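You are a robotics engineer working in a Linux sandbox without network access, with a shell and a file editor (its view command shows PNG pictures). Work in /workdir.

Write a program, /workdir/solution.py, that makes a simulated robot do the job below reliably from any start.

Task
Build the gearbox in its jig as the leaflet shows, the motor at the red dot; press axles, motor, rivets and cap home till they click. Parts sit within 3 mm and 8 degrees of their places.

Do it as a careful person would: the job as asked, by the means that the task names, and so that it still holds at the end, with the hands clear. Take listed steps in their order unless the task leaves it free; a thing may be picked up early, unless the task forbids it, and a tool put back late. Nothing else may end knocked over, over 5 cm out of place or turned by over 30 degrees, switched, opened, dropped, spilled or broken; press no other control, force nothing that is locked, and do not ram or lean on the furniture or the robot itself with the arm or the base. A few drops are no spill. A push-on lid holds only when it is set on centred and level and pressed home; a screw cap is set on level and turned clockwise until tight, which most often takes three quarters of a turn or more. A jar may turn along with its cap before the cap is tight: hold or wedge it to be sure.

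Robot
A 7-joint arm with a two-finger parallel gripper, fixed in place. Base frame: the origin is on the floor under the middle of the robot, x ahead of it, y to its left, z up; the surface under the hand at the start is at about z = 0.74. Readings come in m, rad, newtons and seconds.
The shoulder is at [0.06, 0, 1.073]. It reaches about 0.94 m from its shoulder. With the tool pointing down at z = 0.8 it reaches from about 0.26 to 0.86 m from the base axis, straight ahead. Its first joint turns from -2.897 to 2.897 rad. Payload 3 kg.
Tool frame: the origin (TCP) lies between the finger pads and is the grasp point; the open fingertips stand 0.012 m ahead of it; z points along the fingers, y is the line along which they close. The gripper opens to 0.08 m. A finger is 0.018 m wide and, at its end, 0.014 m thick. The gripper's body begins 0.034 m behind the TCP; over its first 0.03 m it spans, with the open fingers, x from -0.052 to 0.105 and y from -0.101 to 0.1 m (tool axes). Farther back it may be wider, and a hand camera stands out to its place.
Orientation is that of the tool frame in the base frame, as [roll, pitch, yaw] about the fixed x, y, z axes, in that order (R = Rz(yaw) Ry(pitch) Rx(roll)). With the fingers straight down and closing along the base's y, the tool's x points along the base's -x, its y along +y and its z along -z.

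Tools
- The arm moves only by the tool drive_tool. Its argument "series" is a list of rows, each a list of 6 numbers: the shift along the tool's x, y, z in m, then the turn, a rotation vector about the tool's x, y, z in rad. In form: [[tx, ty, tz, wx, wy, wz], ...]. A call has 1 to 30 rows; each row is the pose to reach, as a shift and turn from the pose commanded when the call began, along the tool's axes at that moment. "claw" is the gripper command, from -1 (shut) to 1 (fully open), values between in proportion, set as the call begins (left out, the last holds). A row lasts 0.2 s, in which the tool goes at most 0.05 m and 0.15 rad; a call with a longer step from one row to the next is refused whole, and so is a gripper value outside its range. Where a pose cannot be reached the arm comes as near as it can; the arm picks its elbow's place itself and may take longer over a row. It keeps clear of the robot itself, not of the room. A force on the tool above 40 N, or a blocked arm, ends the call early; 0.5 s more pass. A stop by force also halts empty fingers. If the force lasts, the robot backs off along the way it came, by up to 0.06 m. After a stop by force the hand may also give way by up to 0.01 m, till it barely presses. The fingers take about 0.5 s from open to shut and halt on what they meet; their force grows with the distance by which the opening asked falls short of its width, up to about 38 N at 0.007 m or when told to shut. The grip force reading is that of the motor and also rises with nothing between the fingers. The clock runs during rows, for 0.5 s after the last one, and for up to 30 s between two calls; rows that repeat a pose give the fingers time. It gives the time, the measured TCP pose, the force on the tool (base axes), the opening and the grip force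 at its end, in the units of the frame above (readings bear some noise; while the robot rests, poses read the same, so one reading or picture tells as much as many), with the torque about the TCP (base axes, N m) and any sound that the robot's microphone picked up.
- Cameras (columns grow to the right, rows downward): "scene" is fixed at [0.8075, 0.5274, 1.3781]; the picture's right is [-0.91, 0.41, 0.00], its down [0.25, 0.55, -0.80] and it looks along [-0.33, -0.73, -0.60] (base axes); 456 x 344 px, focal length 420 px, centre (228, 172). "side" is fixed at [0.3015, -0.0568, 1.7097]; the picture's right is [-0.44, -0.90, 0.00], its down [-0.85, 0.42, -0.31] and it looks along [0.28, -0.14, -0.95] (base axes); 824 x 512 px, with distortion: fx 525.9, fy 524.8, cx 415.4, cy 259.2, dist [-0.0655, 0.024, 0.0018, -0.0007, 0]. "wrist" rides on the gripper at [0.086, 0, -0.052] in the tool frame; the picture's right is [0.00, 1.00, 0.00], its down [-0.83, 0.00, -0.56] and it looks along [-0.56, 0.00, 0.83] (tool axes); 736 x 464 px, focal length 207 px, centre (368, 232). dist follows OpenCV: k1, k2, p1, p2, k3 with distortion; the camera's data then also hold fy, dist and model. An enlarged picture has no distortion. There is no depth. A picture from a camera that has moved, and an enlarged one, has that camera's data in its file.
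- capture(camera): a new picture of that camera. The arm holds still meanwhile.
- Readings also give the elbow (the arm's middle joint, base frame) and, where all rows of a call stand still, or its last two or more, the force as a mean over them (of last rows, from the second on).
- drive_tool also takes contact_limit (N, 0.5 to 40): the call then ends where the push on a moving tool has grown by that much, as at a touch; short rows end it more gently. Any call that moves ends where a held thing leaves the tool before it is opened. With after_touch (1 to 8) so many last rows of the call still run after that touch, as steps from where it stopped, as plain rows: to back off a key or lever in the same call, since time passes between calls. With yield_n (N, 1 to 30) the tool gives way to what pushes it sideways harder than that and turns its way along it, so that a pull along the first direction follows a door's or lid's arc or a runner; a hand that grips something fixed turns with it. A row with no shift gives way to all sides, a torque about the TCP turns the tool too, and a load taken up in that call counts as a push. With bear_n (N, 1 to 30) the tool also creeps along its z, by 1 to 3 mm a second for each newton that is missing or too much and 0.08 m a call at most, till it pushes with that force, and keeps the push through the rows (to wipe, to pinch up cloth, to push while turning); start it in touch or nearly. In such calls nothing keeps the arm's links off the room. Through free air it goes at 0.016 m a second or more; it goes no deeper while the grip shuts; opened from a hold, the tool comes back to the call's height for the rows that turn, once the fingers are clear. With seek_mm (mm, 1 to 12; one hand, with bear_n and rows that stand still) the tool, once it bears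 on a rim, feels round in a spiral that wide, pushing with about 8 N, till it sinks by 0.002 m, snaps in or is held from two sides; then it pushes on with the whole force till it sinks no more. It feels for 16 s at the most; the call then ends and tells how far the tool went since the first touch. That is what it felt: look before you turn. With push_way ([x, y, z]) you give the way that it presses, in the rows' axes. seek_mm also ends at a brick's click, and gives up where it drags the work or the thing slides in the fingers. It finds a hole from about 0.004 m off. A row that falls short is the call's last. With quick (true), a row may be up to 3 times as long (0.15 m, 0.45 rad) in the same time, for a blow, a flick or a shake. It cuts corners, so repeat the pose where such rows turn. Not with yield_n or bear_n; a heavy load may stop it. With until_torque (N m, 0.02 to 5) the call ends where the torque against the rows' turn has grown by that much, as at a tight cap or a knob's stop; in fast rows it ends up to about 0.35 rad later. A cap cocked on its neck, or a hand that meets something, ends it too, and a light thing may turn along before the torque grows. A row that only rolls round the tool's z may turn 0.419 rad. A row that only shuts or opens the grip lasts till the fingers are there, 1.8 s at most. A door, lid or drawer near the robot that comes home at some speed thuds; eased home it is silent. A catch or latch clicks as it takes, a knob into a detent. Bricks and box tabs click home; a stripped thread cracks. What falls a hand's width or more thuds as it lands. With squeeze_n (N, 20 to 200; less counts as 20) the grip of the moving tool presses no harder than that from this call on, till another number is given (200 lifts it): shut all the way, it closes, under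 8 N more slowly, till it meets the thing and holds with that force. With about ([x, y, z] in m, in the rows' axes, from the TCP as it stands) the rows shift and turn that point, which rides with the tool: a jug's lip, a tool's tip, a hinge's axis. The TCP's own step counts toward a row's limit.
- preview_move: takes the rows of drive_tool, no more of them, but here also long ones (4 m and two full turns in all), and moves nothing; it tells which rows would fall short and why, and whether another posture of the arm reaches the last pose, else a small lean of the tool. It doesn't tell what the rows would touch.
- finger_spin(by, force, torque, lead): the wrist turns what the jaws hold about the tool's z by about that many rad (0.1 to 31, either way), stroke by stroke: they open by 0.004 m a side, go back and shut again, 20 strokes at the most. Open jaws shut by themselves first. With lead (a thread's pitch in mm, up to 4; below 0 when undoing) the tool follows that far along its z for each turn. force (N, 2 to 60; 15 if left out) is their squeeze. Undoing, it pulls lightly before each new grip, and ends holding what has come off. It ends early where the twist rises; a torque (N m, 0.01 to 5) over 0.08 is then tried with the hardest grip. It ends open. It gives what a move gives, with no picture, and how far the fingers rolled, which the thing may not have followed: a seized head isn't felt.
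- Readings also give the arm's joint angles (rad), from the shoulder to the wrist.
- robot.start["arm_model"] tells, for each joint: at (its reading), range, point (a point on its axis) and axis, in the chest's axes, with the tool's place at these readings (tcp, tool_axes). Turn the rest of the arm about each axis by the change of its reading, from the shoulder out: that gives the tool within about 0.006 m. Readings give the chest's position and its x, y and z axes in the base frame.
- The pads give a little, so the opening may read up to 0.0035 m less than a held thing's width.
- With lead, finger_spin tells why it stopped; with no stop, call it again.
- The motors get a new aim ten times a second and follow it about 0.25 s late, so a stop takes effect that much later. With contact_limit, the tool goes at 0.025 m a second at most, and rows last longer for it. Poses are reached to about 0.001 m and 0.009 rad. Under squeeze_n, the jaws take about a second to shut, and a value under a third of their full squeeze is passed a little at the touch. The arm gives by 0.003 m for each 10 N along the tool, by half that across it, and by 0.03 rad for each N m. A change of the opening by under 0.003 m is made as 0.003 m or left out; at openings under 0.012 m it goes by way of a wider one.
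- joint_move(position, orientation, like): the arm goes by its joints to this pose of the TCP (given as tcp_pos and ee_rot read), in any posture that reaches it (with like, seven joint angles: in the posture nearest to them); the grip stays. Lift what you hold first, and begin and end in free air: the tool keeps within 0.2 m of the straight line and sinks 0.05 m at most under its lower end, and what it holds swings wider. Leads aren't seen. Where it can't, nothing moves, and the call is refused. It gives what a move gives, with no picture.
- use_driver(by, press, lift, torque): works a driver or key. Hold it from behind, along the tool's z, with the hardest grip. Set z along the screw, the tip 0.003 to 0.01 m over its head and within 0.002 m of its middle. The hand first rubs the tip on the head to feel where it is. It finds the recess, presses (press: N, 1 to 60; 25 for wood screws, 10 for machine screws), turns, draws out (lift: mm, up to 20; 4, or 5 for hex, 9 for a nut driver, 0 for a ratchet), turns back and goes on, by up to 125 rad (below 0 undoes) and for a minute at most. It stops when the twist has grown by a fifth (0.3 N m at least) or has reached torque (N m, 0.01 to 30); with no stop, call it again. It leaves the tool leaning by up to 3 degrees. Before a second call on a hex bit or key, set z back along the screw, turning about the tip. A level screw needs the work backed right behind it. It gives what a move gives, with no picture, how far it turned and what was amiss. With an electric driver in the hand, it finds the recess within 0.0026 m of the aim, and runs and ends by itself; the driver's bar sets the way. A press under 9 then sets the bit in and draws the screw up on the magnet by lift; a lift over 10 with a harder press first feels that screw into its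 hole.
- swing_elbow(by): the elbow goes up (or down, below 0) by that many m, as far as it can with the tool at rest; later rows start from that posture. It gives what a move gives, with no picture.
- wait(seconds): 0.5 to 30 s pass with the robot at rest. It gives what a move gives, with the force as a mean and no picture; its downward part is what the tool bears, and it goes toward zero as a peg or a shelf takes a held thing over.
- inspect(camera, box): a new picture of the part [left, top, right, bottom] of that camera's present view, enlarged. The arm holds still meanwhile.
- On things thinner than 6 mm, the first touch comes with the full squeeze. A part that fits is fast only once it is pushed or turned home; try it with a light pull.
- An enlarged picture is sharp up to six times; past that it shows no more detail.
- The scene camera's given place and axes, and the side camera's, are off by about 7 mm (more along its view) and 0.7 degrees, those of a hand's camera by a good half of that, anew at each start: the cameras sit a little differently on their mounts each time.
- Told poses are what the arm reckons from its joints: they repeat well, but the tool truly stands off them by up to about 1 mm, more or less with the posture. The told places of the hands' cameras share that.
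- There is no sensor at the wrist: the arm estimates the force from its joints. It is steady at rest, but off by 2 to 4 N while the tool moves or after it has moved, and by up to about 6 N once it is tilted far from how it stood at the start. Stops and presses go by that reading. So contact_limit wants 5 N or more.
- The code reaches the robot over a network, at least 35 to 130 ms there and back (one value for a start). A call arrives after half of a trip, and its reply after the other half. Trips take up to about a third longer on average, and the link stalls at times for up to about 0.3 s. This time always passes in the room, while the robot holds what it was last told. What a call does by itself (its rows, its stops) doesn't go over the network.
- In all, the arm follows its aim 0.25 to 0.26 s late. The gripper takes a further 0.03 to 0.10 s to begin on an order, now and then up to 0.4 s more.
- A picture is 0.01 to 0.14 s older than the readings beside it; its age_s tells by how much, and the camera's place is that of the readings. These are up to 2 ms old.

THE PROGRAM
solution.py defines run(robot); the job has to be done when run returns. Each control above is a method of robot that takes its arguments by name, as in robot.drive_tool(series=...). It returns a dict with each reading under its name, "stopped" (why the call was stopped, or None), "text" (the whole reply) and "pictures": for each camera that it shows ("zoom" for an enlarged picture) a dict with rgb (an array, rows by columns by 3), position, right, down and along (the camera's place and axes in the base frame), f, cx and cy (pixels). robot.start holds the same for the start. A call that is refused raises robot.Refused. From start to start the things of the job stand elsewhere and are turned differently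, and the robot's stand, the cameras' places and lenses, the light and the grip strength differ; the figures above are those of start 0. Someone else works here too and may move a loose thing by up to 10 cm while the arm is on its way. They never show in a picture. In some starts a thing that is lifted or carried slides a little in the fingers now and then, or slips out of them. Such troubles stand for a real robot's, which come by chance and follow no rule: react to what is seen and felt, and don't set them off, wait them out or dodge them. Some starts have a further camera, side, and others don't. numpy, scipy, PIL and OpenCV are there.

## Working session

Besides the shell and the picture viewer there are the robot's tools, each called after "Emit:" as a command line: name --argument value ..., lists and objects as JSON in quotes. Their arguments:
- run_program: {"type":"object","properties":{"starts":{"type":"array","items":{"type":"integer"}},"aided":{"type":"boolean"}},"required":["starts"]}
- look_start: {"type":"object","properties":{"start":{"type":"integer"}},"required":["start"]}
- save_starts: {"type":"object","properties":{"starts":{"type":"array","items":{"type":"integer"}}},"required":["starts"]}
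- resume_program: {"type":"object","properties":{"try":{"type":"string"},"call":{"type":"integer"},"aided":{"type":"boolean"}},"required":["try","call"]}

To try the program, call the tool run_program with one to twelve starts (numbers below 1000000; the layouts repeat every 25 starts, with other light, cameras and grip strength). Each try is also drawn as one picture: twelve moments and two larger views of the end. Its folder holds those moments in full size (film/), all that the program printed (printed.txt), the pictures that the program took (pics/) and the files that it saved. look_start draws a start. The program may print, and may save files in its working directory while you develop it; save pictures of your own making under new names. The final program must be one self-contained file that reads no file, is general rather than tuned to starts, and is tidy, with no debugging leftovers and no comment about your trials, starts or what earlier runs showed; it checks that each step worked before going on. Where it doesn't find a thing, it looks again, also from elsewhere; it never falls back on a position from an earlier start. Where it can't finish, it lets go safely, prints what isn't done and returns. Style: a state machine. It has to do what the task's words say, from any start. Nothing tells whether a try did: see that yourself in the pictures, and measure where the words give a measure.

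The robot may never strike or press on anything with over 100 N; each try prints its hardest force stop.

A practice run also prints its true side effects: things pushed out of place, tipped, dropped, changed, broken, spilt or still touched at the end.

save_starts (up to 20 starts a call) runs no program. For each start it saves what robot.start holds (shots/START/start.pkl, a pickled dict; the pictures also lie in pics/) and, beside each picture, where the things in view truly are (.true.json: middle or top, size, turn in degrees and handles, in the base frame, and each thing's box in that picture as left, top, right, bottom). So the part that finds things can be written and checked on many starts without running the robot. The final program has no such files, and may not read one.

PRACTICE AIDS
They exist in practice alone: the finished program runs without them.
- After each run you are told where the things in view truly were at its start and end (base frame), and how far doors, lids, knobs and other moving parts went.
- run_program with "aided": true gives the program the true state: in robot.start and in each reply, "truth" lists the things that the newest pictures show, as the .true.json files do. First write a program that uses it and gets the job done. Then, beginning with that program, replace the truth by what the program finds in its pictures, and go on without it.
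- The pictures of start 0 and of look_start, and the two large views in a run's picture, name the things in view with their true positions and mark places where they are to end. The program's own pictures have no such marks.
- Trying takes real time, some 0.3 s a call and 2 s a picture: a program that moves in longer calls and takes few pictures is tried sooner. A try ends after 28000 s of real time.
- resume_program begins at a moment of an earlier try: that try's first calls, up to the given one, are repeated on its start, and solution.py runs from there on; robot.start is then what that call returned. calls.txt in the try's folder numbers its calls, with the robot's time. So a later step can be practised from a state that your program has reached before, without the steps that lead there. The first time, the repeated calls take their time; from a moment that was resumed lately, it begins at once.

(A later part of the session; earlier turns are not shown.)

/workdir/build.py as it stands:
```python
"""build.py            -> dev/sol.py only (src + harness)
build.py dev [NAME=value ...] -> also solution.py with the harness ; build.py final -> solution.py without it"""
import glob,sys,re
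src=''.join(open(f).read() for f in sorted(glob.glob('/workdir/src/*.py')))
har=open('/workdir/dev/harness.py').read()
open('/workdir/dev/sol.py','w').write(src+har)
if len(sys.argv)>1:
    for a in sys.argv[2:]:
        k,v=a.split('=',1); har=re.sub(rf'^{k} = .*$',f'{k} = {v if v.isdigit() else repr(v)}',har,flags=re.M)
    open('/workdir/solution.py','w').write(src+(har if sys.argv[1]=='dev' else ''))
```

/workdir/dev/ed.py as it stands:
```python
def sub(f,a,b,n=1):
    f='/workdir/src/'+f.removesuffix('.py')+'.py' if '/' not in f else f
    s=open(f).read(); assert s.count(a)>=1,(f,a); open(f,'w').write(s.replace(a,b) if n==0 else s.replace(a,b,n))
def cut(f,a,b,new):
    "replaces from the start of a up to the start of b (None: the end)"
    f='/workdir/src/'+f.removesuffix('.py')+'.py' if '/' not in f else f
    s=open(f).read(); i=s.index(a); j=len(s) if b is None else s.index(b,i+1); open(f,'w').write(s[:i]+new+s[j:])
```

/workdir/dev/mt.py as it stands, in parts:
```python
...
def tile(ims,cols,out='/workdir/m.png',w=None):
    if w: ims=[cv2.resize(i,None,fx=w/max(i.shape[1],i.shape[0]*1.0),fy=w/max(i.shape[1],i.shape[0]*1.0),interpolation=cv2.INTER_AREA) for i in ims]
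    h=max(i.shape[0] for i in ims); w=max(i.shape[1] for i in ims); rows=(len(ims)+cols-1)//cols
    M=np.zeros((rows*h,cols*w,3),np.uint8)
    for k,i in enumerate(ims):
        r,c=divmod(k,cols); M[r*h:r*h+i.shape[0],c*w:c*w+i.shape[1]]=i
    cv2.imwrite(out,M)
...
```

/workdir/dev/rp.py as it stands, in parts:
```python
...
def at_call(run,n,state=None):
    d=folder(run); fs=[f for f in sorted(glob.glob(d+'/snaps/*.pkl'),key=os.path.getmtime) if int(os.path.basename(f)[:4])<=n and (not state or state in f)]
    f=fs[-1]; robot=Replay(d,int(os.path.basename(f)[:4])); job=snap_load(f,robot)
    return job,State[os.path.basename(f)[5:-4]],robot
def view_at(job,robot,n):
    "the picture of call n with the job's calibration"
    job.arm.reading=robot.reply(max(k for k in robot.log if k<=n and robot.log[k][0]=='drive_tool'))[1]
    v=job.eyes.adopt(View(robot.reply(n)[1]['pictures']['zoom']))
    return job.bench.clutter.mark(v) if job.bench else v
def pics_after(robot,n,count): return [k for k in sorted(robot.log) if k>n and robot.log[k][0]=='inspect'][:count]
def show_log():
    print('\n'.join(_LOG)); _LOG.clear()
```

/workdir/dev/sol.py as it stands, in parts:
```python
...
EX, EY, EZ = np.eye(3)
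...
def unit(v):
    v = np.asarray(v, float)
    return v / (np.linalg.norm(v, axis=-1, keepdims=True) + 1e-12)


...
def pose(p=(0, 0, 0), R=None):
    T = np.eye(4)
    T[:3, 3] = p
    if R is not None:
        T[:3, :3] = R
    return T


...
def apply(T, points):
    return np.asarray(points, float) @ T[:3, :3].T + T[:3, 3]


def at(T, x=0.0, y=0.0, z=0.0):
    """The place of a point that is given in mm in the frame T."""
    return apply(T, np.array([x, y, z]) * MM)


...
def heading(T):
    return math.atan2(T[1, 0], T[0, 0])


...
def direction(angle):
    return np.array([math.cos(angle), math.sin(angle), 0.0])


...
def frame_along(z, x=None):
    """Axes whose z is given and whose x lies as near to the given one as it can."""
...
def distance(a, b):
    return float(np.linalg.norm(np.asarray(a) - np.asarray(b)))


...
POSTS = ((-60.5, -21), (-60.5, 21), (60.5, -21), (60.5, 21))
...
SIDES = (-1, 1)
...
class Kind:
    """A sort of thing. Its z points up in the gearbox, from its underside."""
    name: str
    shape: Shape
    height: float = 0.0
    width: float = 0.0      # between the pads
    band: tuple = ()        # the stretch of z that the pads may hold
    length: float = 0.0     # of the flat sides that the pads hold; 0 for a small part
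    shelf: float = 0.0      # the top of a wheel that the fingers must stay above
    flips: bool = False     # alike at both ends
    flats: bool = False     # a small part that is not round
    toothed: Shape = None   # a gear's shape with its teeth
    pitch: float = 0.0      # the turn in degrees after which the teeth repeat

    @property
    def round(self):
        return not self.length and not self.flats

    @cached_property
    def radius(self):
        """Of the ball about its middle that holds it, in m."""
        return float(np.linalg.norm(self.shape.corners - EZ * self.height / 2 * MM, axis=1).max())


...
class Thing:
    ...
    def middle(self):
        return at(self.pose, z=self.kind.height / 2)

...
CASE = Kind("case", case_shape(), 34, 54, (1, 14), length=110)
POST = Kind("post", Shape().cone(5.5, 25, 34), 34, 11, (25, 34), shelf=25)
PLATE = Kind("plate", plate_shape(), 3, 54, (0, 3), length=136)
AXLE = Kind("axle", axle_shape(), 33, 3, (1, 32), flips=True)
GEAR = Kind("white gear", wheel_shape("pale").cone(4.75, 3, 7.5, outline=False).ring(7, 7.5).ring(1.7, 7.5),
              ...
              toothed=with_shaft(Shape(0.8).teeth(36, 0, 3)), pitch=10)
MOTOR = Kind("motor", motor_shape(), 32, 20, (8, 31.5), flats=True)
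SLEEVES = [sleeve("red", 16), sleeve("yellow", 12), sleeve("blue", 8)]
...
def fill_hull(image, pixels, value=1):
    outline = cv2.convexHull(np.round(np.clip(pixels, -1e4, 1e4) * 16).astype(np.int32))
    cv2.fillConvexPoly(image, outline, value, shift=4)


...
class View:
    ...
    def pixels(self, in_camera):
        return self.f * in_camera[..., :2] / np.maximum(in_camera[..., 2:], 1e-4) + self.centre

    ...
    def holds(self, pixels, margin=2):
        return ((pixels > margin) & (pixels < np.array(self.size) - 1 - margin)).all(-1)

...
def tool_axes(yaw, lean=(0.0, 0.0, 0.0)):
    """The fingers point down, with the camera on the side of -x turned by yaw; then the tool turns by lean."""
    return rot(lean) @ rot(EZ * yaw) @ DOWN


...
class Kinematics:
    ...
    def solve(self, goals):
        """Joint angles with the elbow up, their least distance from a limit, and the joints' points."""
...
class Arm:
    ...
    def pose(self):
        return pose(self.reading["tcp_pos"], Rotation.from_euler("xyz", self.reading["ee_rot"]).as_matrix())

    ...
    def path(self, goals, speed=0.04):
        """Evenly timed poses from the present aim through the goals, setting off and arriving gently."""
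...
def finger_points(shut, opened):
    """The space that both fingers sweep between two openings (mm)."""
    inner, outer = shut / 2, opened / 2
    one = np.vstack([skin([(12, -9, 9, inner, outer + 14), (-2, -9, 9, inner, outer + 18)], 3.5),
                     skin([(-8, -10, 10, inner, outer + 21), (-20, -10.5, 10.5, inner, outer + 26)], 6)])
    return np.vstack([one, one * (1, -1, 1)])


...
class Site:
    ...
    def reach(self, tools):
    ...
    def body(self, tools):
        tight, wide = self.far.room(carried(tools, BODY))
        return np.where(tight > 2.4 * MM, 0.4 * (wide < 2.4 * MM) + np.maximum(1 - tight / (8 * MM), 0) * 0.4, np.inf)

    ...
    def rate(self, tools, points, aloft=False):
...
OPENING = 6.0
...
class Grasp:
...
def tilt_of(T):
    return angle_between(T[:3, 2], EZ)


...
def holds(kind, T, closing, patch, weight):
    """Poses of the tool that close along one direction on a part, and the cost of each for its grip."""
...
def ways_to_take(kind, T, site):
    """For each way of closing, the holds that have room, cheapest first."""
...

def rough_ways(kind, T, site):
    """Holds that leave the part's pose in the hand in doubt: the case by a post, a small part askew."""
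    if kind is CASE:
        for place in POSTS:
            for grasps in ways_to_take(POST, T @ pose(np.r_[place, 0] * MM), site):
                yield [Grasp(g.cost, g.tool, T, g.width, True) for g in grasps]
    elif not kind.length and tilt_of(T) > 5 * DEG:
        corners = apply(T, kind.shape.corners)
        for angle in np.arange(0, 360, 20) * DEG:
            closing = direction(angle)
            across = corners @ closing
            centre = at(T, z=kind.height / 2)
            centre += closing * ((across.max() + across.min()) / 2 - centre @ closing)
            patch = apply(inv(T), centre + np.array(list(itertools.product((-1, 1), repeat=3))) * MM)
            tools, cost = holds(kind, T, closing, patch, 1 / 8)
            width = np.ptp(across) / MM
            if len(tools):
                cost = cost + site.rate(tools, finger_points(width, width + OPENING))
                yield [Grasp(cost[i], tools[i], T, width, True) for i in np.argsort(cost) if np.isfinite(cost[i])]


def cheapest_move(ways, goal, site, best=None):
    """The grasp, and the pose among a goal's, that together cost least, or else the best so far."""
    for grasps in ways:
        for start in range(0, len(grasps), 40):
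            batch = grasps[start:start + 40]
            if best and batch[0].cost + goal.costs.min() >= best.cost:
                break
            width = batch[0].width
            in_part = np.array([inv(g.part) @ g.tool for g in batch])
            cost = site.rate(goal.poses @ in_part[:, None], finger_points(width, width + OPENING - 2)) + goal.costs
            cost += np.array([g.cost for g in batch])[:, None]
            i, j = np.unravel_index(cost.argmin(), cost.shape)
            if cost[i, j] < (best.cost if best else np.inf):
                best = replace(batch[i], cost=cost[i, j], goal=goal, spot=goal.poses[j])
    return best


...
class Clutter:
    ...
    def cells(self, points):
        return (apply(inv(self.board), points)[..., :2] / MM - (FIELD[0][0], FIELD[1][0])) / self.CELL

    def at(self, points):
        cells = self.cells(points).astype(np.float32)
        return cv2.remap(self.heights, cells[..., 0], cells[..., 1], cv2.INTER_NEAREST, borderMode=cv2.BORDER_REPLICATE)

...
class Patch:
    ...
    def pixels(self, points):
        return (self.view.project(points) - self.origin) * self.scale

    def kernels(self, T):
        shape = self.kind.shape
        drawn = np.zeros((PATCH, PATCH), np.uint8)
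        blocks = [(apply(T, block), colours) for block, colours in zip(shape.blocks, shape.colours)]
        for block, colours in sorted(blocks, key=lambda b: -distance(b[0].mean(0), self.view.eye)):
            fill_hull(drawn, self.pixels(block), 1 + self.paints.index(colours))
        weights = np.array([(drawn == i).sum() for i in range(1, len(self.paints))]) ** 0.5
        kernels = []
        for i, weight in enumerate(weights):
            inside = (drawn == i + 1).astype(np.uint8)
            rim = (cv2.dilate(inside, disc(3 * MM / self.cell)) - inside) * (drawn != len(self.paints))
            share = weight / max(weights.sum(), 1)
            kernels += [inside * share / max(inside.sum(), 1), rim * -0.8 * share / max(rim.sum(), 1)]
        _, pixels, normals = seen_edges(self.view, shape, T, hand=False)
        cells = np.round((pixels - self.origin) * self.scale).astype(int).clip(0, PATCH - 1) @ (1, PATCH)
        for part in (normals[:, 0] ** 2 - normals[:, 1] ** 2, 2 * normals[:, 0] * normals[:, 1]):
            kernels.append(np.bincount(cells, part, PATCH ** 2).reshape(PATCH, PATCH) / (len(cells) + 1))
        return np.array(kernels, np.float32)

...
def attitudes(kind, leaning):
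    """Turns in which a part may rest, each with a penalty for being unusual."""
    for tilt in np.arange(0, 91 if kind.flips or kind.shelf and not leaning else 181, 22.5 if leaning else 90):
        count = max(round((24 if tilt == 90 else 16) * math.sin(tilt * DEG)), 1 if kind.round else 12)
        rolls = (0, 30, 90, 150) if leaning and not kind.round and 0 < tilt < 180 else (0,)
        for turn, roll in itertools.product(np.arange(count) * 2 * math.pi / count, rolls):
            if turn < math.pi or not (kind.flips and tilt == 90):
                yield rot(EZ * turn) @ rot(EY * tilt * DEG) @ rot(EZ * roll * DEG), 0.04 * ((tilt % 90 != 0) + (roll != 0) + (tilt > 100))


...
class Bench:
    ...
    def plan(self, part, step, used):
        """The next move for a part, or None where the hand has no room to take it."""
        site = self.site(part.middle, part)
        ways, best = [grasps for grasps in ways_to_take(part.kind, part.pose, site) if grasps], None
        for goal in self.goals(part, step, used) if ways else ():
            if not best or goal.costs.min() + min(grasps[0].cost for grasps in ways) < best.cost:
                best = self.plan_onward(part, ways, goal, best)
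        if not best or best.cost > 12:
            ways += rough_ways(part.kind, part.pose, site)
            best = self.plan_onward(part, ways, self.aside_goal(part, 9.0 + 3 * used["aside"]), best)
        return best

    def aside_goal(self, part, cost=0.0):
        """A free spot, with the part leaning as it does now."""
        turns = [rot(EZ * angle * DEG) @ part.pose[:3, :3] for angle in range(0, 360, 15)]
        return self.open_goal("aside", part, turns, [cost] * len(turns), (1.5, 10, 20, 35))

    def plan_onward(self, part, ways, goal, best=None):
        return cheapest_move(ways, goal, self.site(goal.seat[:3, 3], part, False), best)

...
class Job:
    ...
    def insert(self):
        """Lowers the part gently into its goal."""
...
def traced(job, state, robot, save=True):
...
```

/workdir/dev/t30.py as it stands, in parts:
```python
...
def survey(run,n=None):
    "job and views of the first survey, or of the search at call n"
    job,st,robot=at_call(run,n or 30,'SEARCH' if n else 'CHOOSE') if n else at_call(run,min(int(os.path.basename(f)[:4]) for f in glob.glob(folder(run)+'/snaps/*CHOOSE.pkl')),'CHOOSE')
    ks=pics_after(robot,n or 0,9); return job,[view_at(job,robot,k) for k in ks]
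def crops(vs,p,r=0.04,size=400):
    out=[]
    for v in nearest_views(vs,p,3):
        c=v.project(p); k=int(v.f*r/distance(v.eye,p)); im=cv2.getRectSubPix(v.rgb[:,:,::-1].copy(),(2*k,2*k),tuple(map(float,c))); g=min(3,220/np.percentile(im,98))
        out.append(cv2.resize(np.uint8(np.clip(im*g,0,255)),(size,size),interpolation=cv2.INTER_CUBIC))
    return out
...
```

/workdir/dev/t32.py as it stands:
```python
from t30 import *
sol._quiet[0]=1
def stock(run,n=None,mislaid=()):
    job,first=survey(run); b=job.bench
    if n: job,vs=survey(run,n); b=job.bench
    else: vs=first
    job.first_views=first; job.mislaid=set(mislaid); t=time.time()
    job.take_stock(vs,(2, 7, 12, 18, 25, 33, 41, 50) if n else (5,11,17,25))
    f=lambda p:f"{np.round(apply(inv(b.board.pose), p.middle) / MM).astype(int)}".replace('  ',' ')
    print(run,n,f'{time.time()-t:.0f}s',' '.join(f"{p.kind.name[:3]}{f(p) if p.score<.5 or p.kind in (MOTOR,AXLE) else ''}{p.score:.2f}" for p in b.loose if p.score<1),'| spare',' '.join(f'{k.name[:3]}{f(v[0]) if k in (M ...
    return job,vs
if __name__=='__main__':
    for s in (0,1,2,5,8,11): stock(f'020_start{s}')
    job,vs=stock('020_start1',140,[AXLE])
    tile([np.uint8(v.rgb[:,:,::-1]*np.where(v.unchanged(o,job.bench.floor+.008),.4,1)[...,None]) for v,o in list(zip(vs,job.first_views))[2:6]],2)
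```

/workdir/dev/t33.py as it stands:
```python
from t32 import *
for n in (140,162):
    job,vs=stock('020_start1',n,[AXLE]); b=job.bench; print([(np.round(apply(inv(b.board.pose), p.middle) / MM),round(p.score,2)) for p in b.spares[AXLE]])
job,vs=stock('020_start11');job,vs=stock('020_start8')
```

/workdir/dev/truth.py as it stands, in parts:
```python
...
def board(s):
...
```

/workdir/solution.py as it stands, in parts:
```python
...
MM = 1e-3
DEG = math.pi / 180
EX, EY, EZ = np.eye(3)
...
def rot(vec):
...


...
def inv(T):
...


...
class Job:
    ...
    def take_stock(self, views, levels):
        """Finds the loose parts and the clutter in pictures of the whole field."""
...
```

View /workdir/m.png

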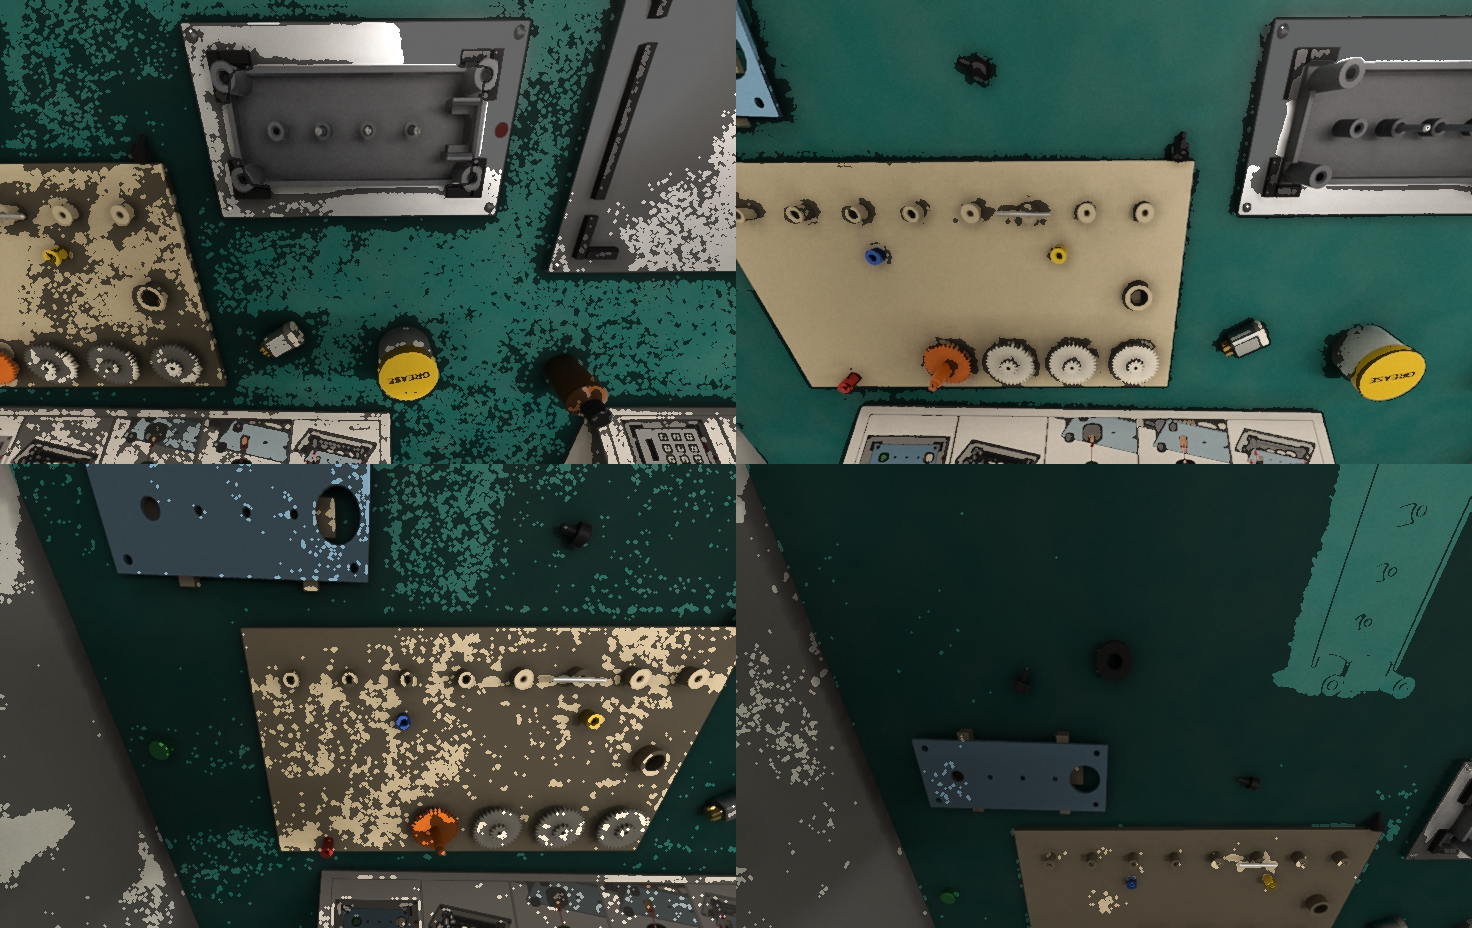

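```bash
cd /workdir; cat > /tmp/e7.py <<'EOF'
import sys; sys.path.insert(0,'/workdir/dev')
from ed import *
sub('c_models','''    toothed: Shape''','''    glint: tuple = ()       # the pale streak on a mirror-like part that lies: its x upward, half its width, its ends
    toothed: Shape''')
sub('c_models','(1, 32), flips=True)','(1, 32), flips=True, glint=(0.5, 1.0, 1, 32))')
sub('c_models','(8, 31.5), flats=True)','(8, 31.5), flats=True, glint=(7.2, 6.5, 7.5, 26.7))')
sub('h_find','''        weights = np.array([(drawn''','''        if self.kind.glint and abs(T[2, 2]) < 0.75:
            x, half, *ends = self.kind.glint
            streak = [at(pose(T[:3, 3], frame_along(T[:3, 2], EZ)), x, side * half, z) for side in SIDES for z in ends]
            fill_hull(drawn, self.pixels(streak), 1 + self.paints.index(("pale",)))
        weights = np.array([(drawn''')
sub('h_find','''count = max(round((24 if tilt == 90 else 16) * math''','''count = max(round((16 if tilt != 90 else 48 if kind is AXLE else 24) * math''')
EOF
python /tmp/e7.py; python build.py; cd dev; python t33.py; python t29.py '020_*' motor | cut -d' ' -f2,3,5 | tr '\n' '|'; python t29.py '020_start1' axle
```

```text
020_start1 140 21s out0.90 whi0.75 whi0.75 whi0.73 rol0.99 cap0.99 red0.99 yel0.58 blu0.95 mot[-211  38  8]0.77 riv0.58 riv0.53 riv[-147 -90  5]0.47 riv[-292 -202  5]0.47 axl[-53 -58 19]0.75 | spare whi0.32 cap0.39 red0.42 mot[-448  64  16]0.12 axl[ 163 -112  14]0.14
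[(array([ 163., -112.,   14.]), np.float64(0.14)), (array([-424.,  -18.,    8.]), np.float64(0.08))]
020_start1 162 23s out0.78 whi0.77 whi0.74 whi0.73 rol0.89 cap[223 -15 10]0.11 red0.99 yel0.69 blu0.94 mot[-212  37  8]0.75 riv0.71 riv0.66 riv0.55 riv0.55 axl[-53 -58 19]0.76 | spare whi0.24 rol0.31 cap0.10 red0.61 blu0.49 mot[-424  50  55]0.12 riv0.34 axl[-411 -105  0]0.46
[(array([-411., -105.,    0.]), np.float64(0.46)), (array([  94., -110.,   13.]), np.float64(0.33)), (array([-409., -167.,    8.]), np.float64(0.27))]
020_start11 None 16s out0.88 whi0.72 whi0.72 whi0.70 rol0.99 cap0.97 red0.99 yel0.86 blu0.90 mot[-208  -6  8]0.63 riv0.62 riv0.57 riv[69 99 9]0.41 riv[-63 -5 11]0.33 | spare whi0.16 cap0.27 red0.40 yel0.41 mot[-215 -298  5]0.23 riv0.07
020_start8 None 16s out0.91 whi0.84 whi0.83 whi0.83 rol0.82 cap0.99 red0.99 yel0.96 blu0.96 mot[-196 -99  16]0.35 riv0.62 riv0.55 riv0.53 riv[ -35 -169  5]0.45 | spare yel0.26 blu0.41 mot[ -10 -344  23]0.35 riv0.08
227 0.70 74|236 0.69 74|242 0.69 74|248 0.72 74|220 0.68 88|234 0.74 90|207 0.72 88|222 0.72 92|237 0.74 89|246 0.70 90|260 0.76 90|277 0.60 0|211 0.21 163|233 0.33 180|255 0.16 24|020_start1 41 0.63 tilt 0 yz -0.00 low 6.2 1.2s
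020_start1 67 0.63 tilt 0 yz -0.00 low 6.0 1.3s
020_start1 92 0.58 tilt 0 yz -0.00 low 6.1 1.7s
020_start1 128 0.59 tilt 0 yz 0.00 low 6.4 1.2s
020_start1 158 -0.03 tilt 12 yz 0.05 low 10.1 0.8s
020_start1 180 0.42 tilt 89 yz 0.00 low 6.9 1.2s
020_start1 184 0.44 tilt 90 yz 0.00 low 7.6 1.7s
020_start1 206 0.39 tilt 90 yz 0.00 low 7.7 1.1s
```

```bash
cd /workdir/dev; cat > t35.py <<'EOF'
from t30 import *
job,st,robot=at_call('020_start11',358,'PLAN'); b=job.bench; p=job.part; B=b.board.pose; J=job.arm.joints
print('shoulder in board',apply(inv(B),J.shoulder)*1000, 'r',distance(p.middle[:2],J.shoulder[:2]))
H=b.clutter.heights; c=b.clutter.cells(p.middle).astype(int); print(c)
np.set_printoptions(linewidth=220); print((H[c[1]+18:c[1]-13:-3,c[0]-24:c[0]+24:2]*1000).astype(int))
site=b.site(p.middle,p)
for lean in (0,10,20,30,40):
    row=''
    for yaw in range(0,360,15):
        best=0
        for sgn in (1,-1):
            R=tool_axes(heading(B)+yaw*DEG)@rot(EY*sgn*lean*DEG); T=pose(p.middle+EZ*8*MM,R)[None]
            k=np.isfinite(site.reach(T))[0]*1+2*np.isfinite(site.body(T))[0]; row+=' rbX'[k]
        row+='|'
    print(lean,row)
vs=[view_at(job,robot,k) for k in pics_after(robot,354,2)]; _,f=survey('020_start11'); tile(crops(f,p.middle,.16,500),3)
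EOF
python t35.py
```

```text
shoulder in board [-126.584 -660.913  333.626] r 0.8298922344332311
[187 156]
[[101  79  34  26   0   0   0   0   0   0   0   0   0   0   0   0   0   0   0   0   0 400 400 400]
 [ 79  56  11   6   0   0   0   0   0   0   0   0   0   0   0   0   0   0   0   0   0 400 400 400]
 [ 56  34 120   0   0   0   0   0   0   0   0   0   0   0   0   0   0   0   0   0   0 400 400 400]
 [ 34  11 120   0   0   0   0   0   0   0   0   0   0   0   0   0   0   0   0   0   0 400 400 400]
 [ 11 120  36   0   0   0   0   0   0   0   0   0   0   0   0   0   0   0   0   0   0 400 400 400]
 [  0   0   0   0   0   0   0   0   0   0   0   0   0   0   0   0   0   0   0   0   0 400 400 400]
 [  0   0   0   0   0   0   0   0   0   0   0   0   0   0   0   0   0   0   0   0   0 400 400 400]
 [  0   0   0   0   0   0   0   0   0   0   0   0   0   0   0   0   0   0   0   0   0 400 400 400]
 [  0   0   0   0   0   0   0   0   0   0   0   0   0   0   0   0   0   0   0   0   0 400 400 400]
 [  0   0   0   0   0   0   0   0   0   0   0   0   0   0   0   0   0   0   0   0   0 400 400 400]
 [  0   0   0   0   0   0   0   0   0   0   0   0   0   0   0   0   0   0   0   0   0 400 400 400]]
0   |bb|  |  |  |  |  |  |  |  |  |  |  |  |  |  |  |  |  |  |  |  |  |  |
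10   | b|  |  |  |  |  |  |  |  |  |  |  |  |  |  |  |  |  |  |  |  |  |  |
20   | r| r| r| r| r| r| r| r|  |  |  |  |r |r |r |r |r |  |  |r |  |  |  |
30   | r| r| r| r| r| r| r| r|  |  |  |  |r |r |r |r |r |  |r |r |  |  |  |
40   | r| r| r| r| r| r| r|  |  |  |  |  |r |r |r |r |  |r |r |  |  |  |  |
```

View /workdir/m.png

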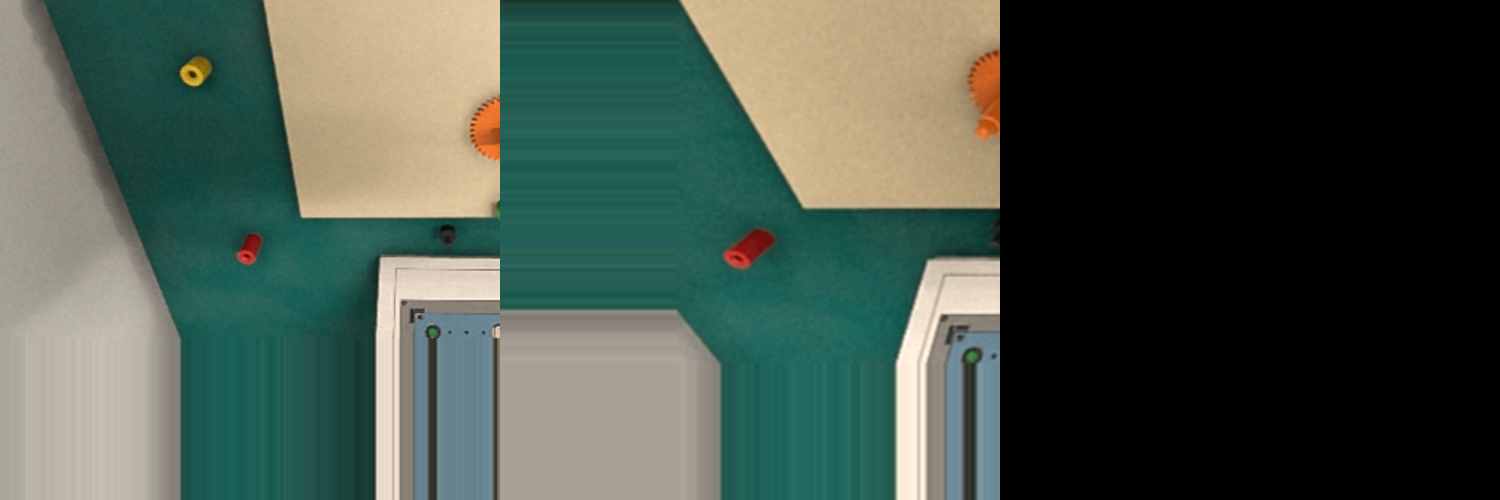

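```bash
cd /workdir; cat > /tmp/e8.py <<'EOF'
import sys; sys.path.insert(0,'/workdir/dev')
from ed import *
cut('f_plan','def rough_ways','def cheapest_move','''def rough_ways(kind, T, site, slant):
    """Holds that leave the part's pose in the hand in doubt: the case by a post, a small part askew.

    The line along which the fingers close rises by slant (degrees), which gets the hand into a corner.
    """
    if kind is CASE and not slant:
        for place in POSTS:
            for grasps in ways_to_take(POST, T @ pose(np.r_[place, 0] * MM), site):
                yield [Grasp(g.cost, g.tool, T, g.width, True) for g in grasps]
    elif not kind.length and (slant or tilt_of(T) > 5 * DEG):
        corners = apply(T, kind.shape.corners)
        corners = corners[kind.shape.corners[:, 2] > kind.shelf * MM] if kind.shelf and tilt_of(T) < 5 * DEG else corners
        for angle in np.arange(0, 360, 15) * DEG:
            closing = unit(direction(angle) + EZ * math.tan(slant * DEG))
            across = corners @ closing
            centre = at(T, z=kind.height / 2)
            centre[2] = max(centre[2], corners[:, 2].max() - 5 * MM) if slant else centre[2]
            centre += closing * ((across.max() + across.min()) / 2 - centre @ closing)
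            patch = apply(inv(T), centre + np.array(list(itertools.product((-1, 1), repeat=3))) * MM)
            tools, cost = holds(kind, T, closing, patch, 1 / 8)
            width = np.ptp(across) / MM
            if len(tools):
                cost = cost + site.rate(tools, finger_points(width, width + OPENING))
                yield [Grasp(cost[i], tools[i], T, width, True) for i in np.argsort(cost) if np.isfinite(cost[i])]


''')
sub('i_bench','''        if not best or best.cost > 12:
            ways += rough_ways(part.kind, part.pose, site)
            best = self.plan_onward(part, ways, self.aside_goal(part, 9.0 + 3 * used["aside"]), best)
''','''        for slant in (0, 8, -8, 15, -15, 20, -20):
            if not best or best.cost > 12 and not slant:
                ways += rough_ways(part.kind, part.pose, site, slant)
                best = self.plan_onward(part, ways, self.aside_goal(part, 9.0 + 3 * used["aside"]), best)
''')
EOF
python /tmp/e8.py; python build.py; cd dev; cat > t36.py <<'EOF'
from t30 import *
job,st,robot=at_call('020_start11',358,'PLAN'); traced(job,st,robot,False); show_log(); m=job.move
if m: print(inv(job.bench.board.pose)@m.tool, job.arm.joints.solve([m.tool])[:2])
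EOF
python t36.py
```

```text
[358] PLAN->PICK red sleeve b=[188.041 107.011   8.647] t0 goal=aside cost=10.0 w=12.1 rough=True tilt 11->11 lift=1.5 mid=[ 0.64   0.    11.542] q3=-0.06 cpu=3.9 t=0
[[-0.961 -0.257  0.098  0.188]
 [-0.238  0.956  0.169  0.105]
 [-0.138  0.139 -0.981  0.02 ]
 [ 0.     0.     0.     1.   ]] (array([[-0.386,  1.35 ,  0.   ,  0.733, -0.037,  0.864,  0.954]]), array([0.183]))
```

```bash
cd /workdir; python build.py dev; python -m pyflakes solution.py 2>/dev/null | head
```

```text
(no output)
```

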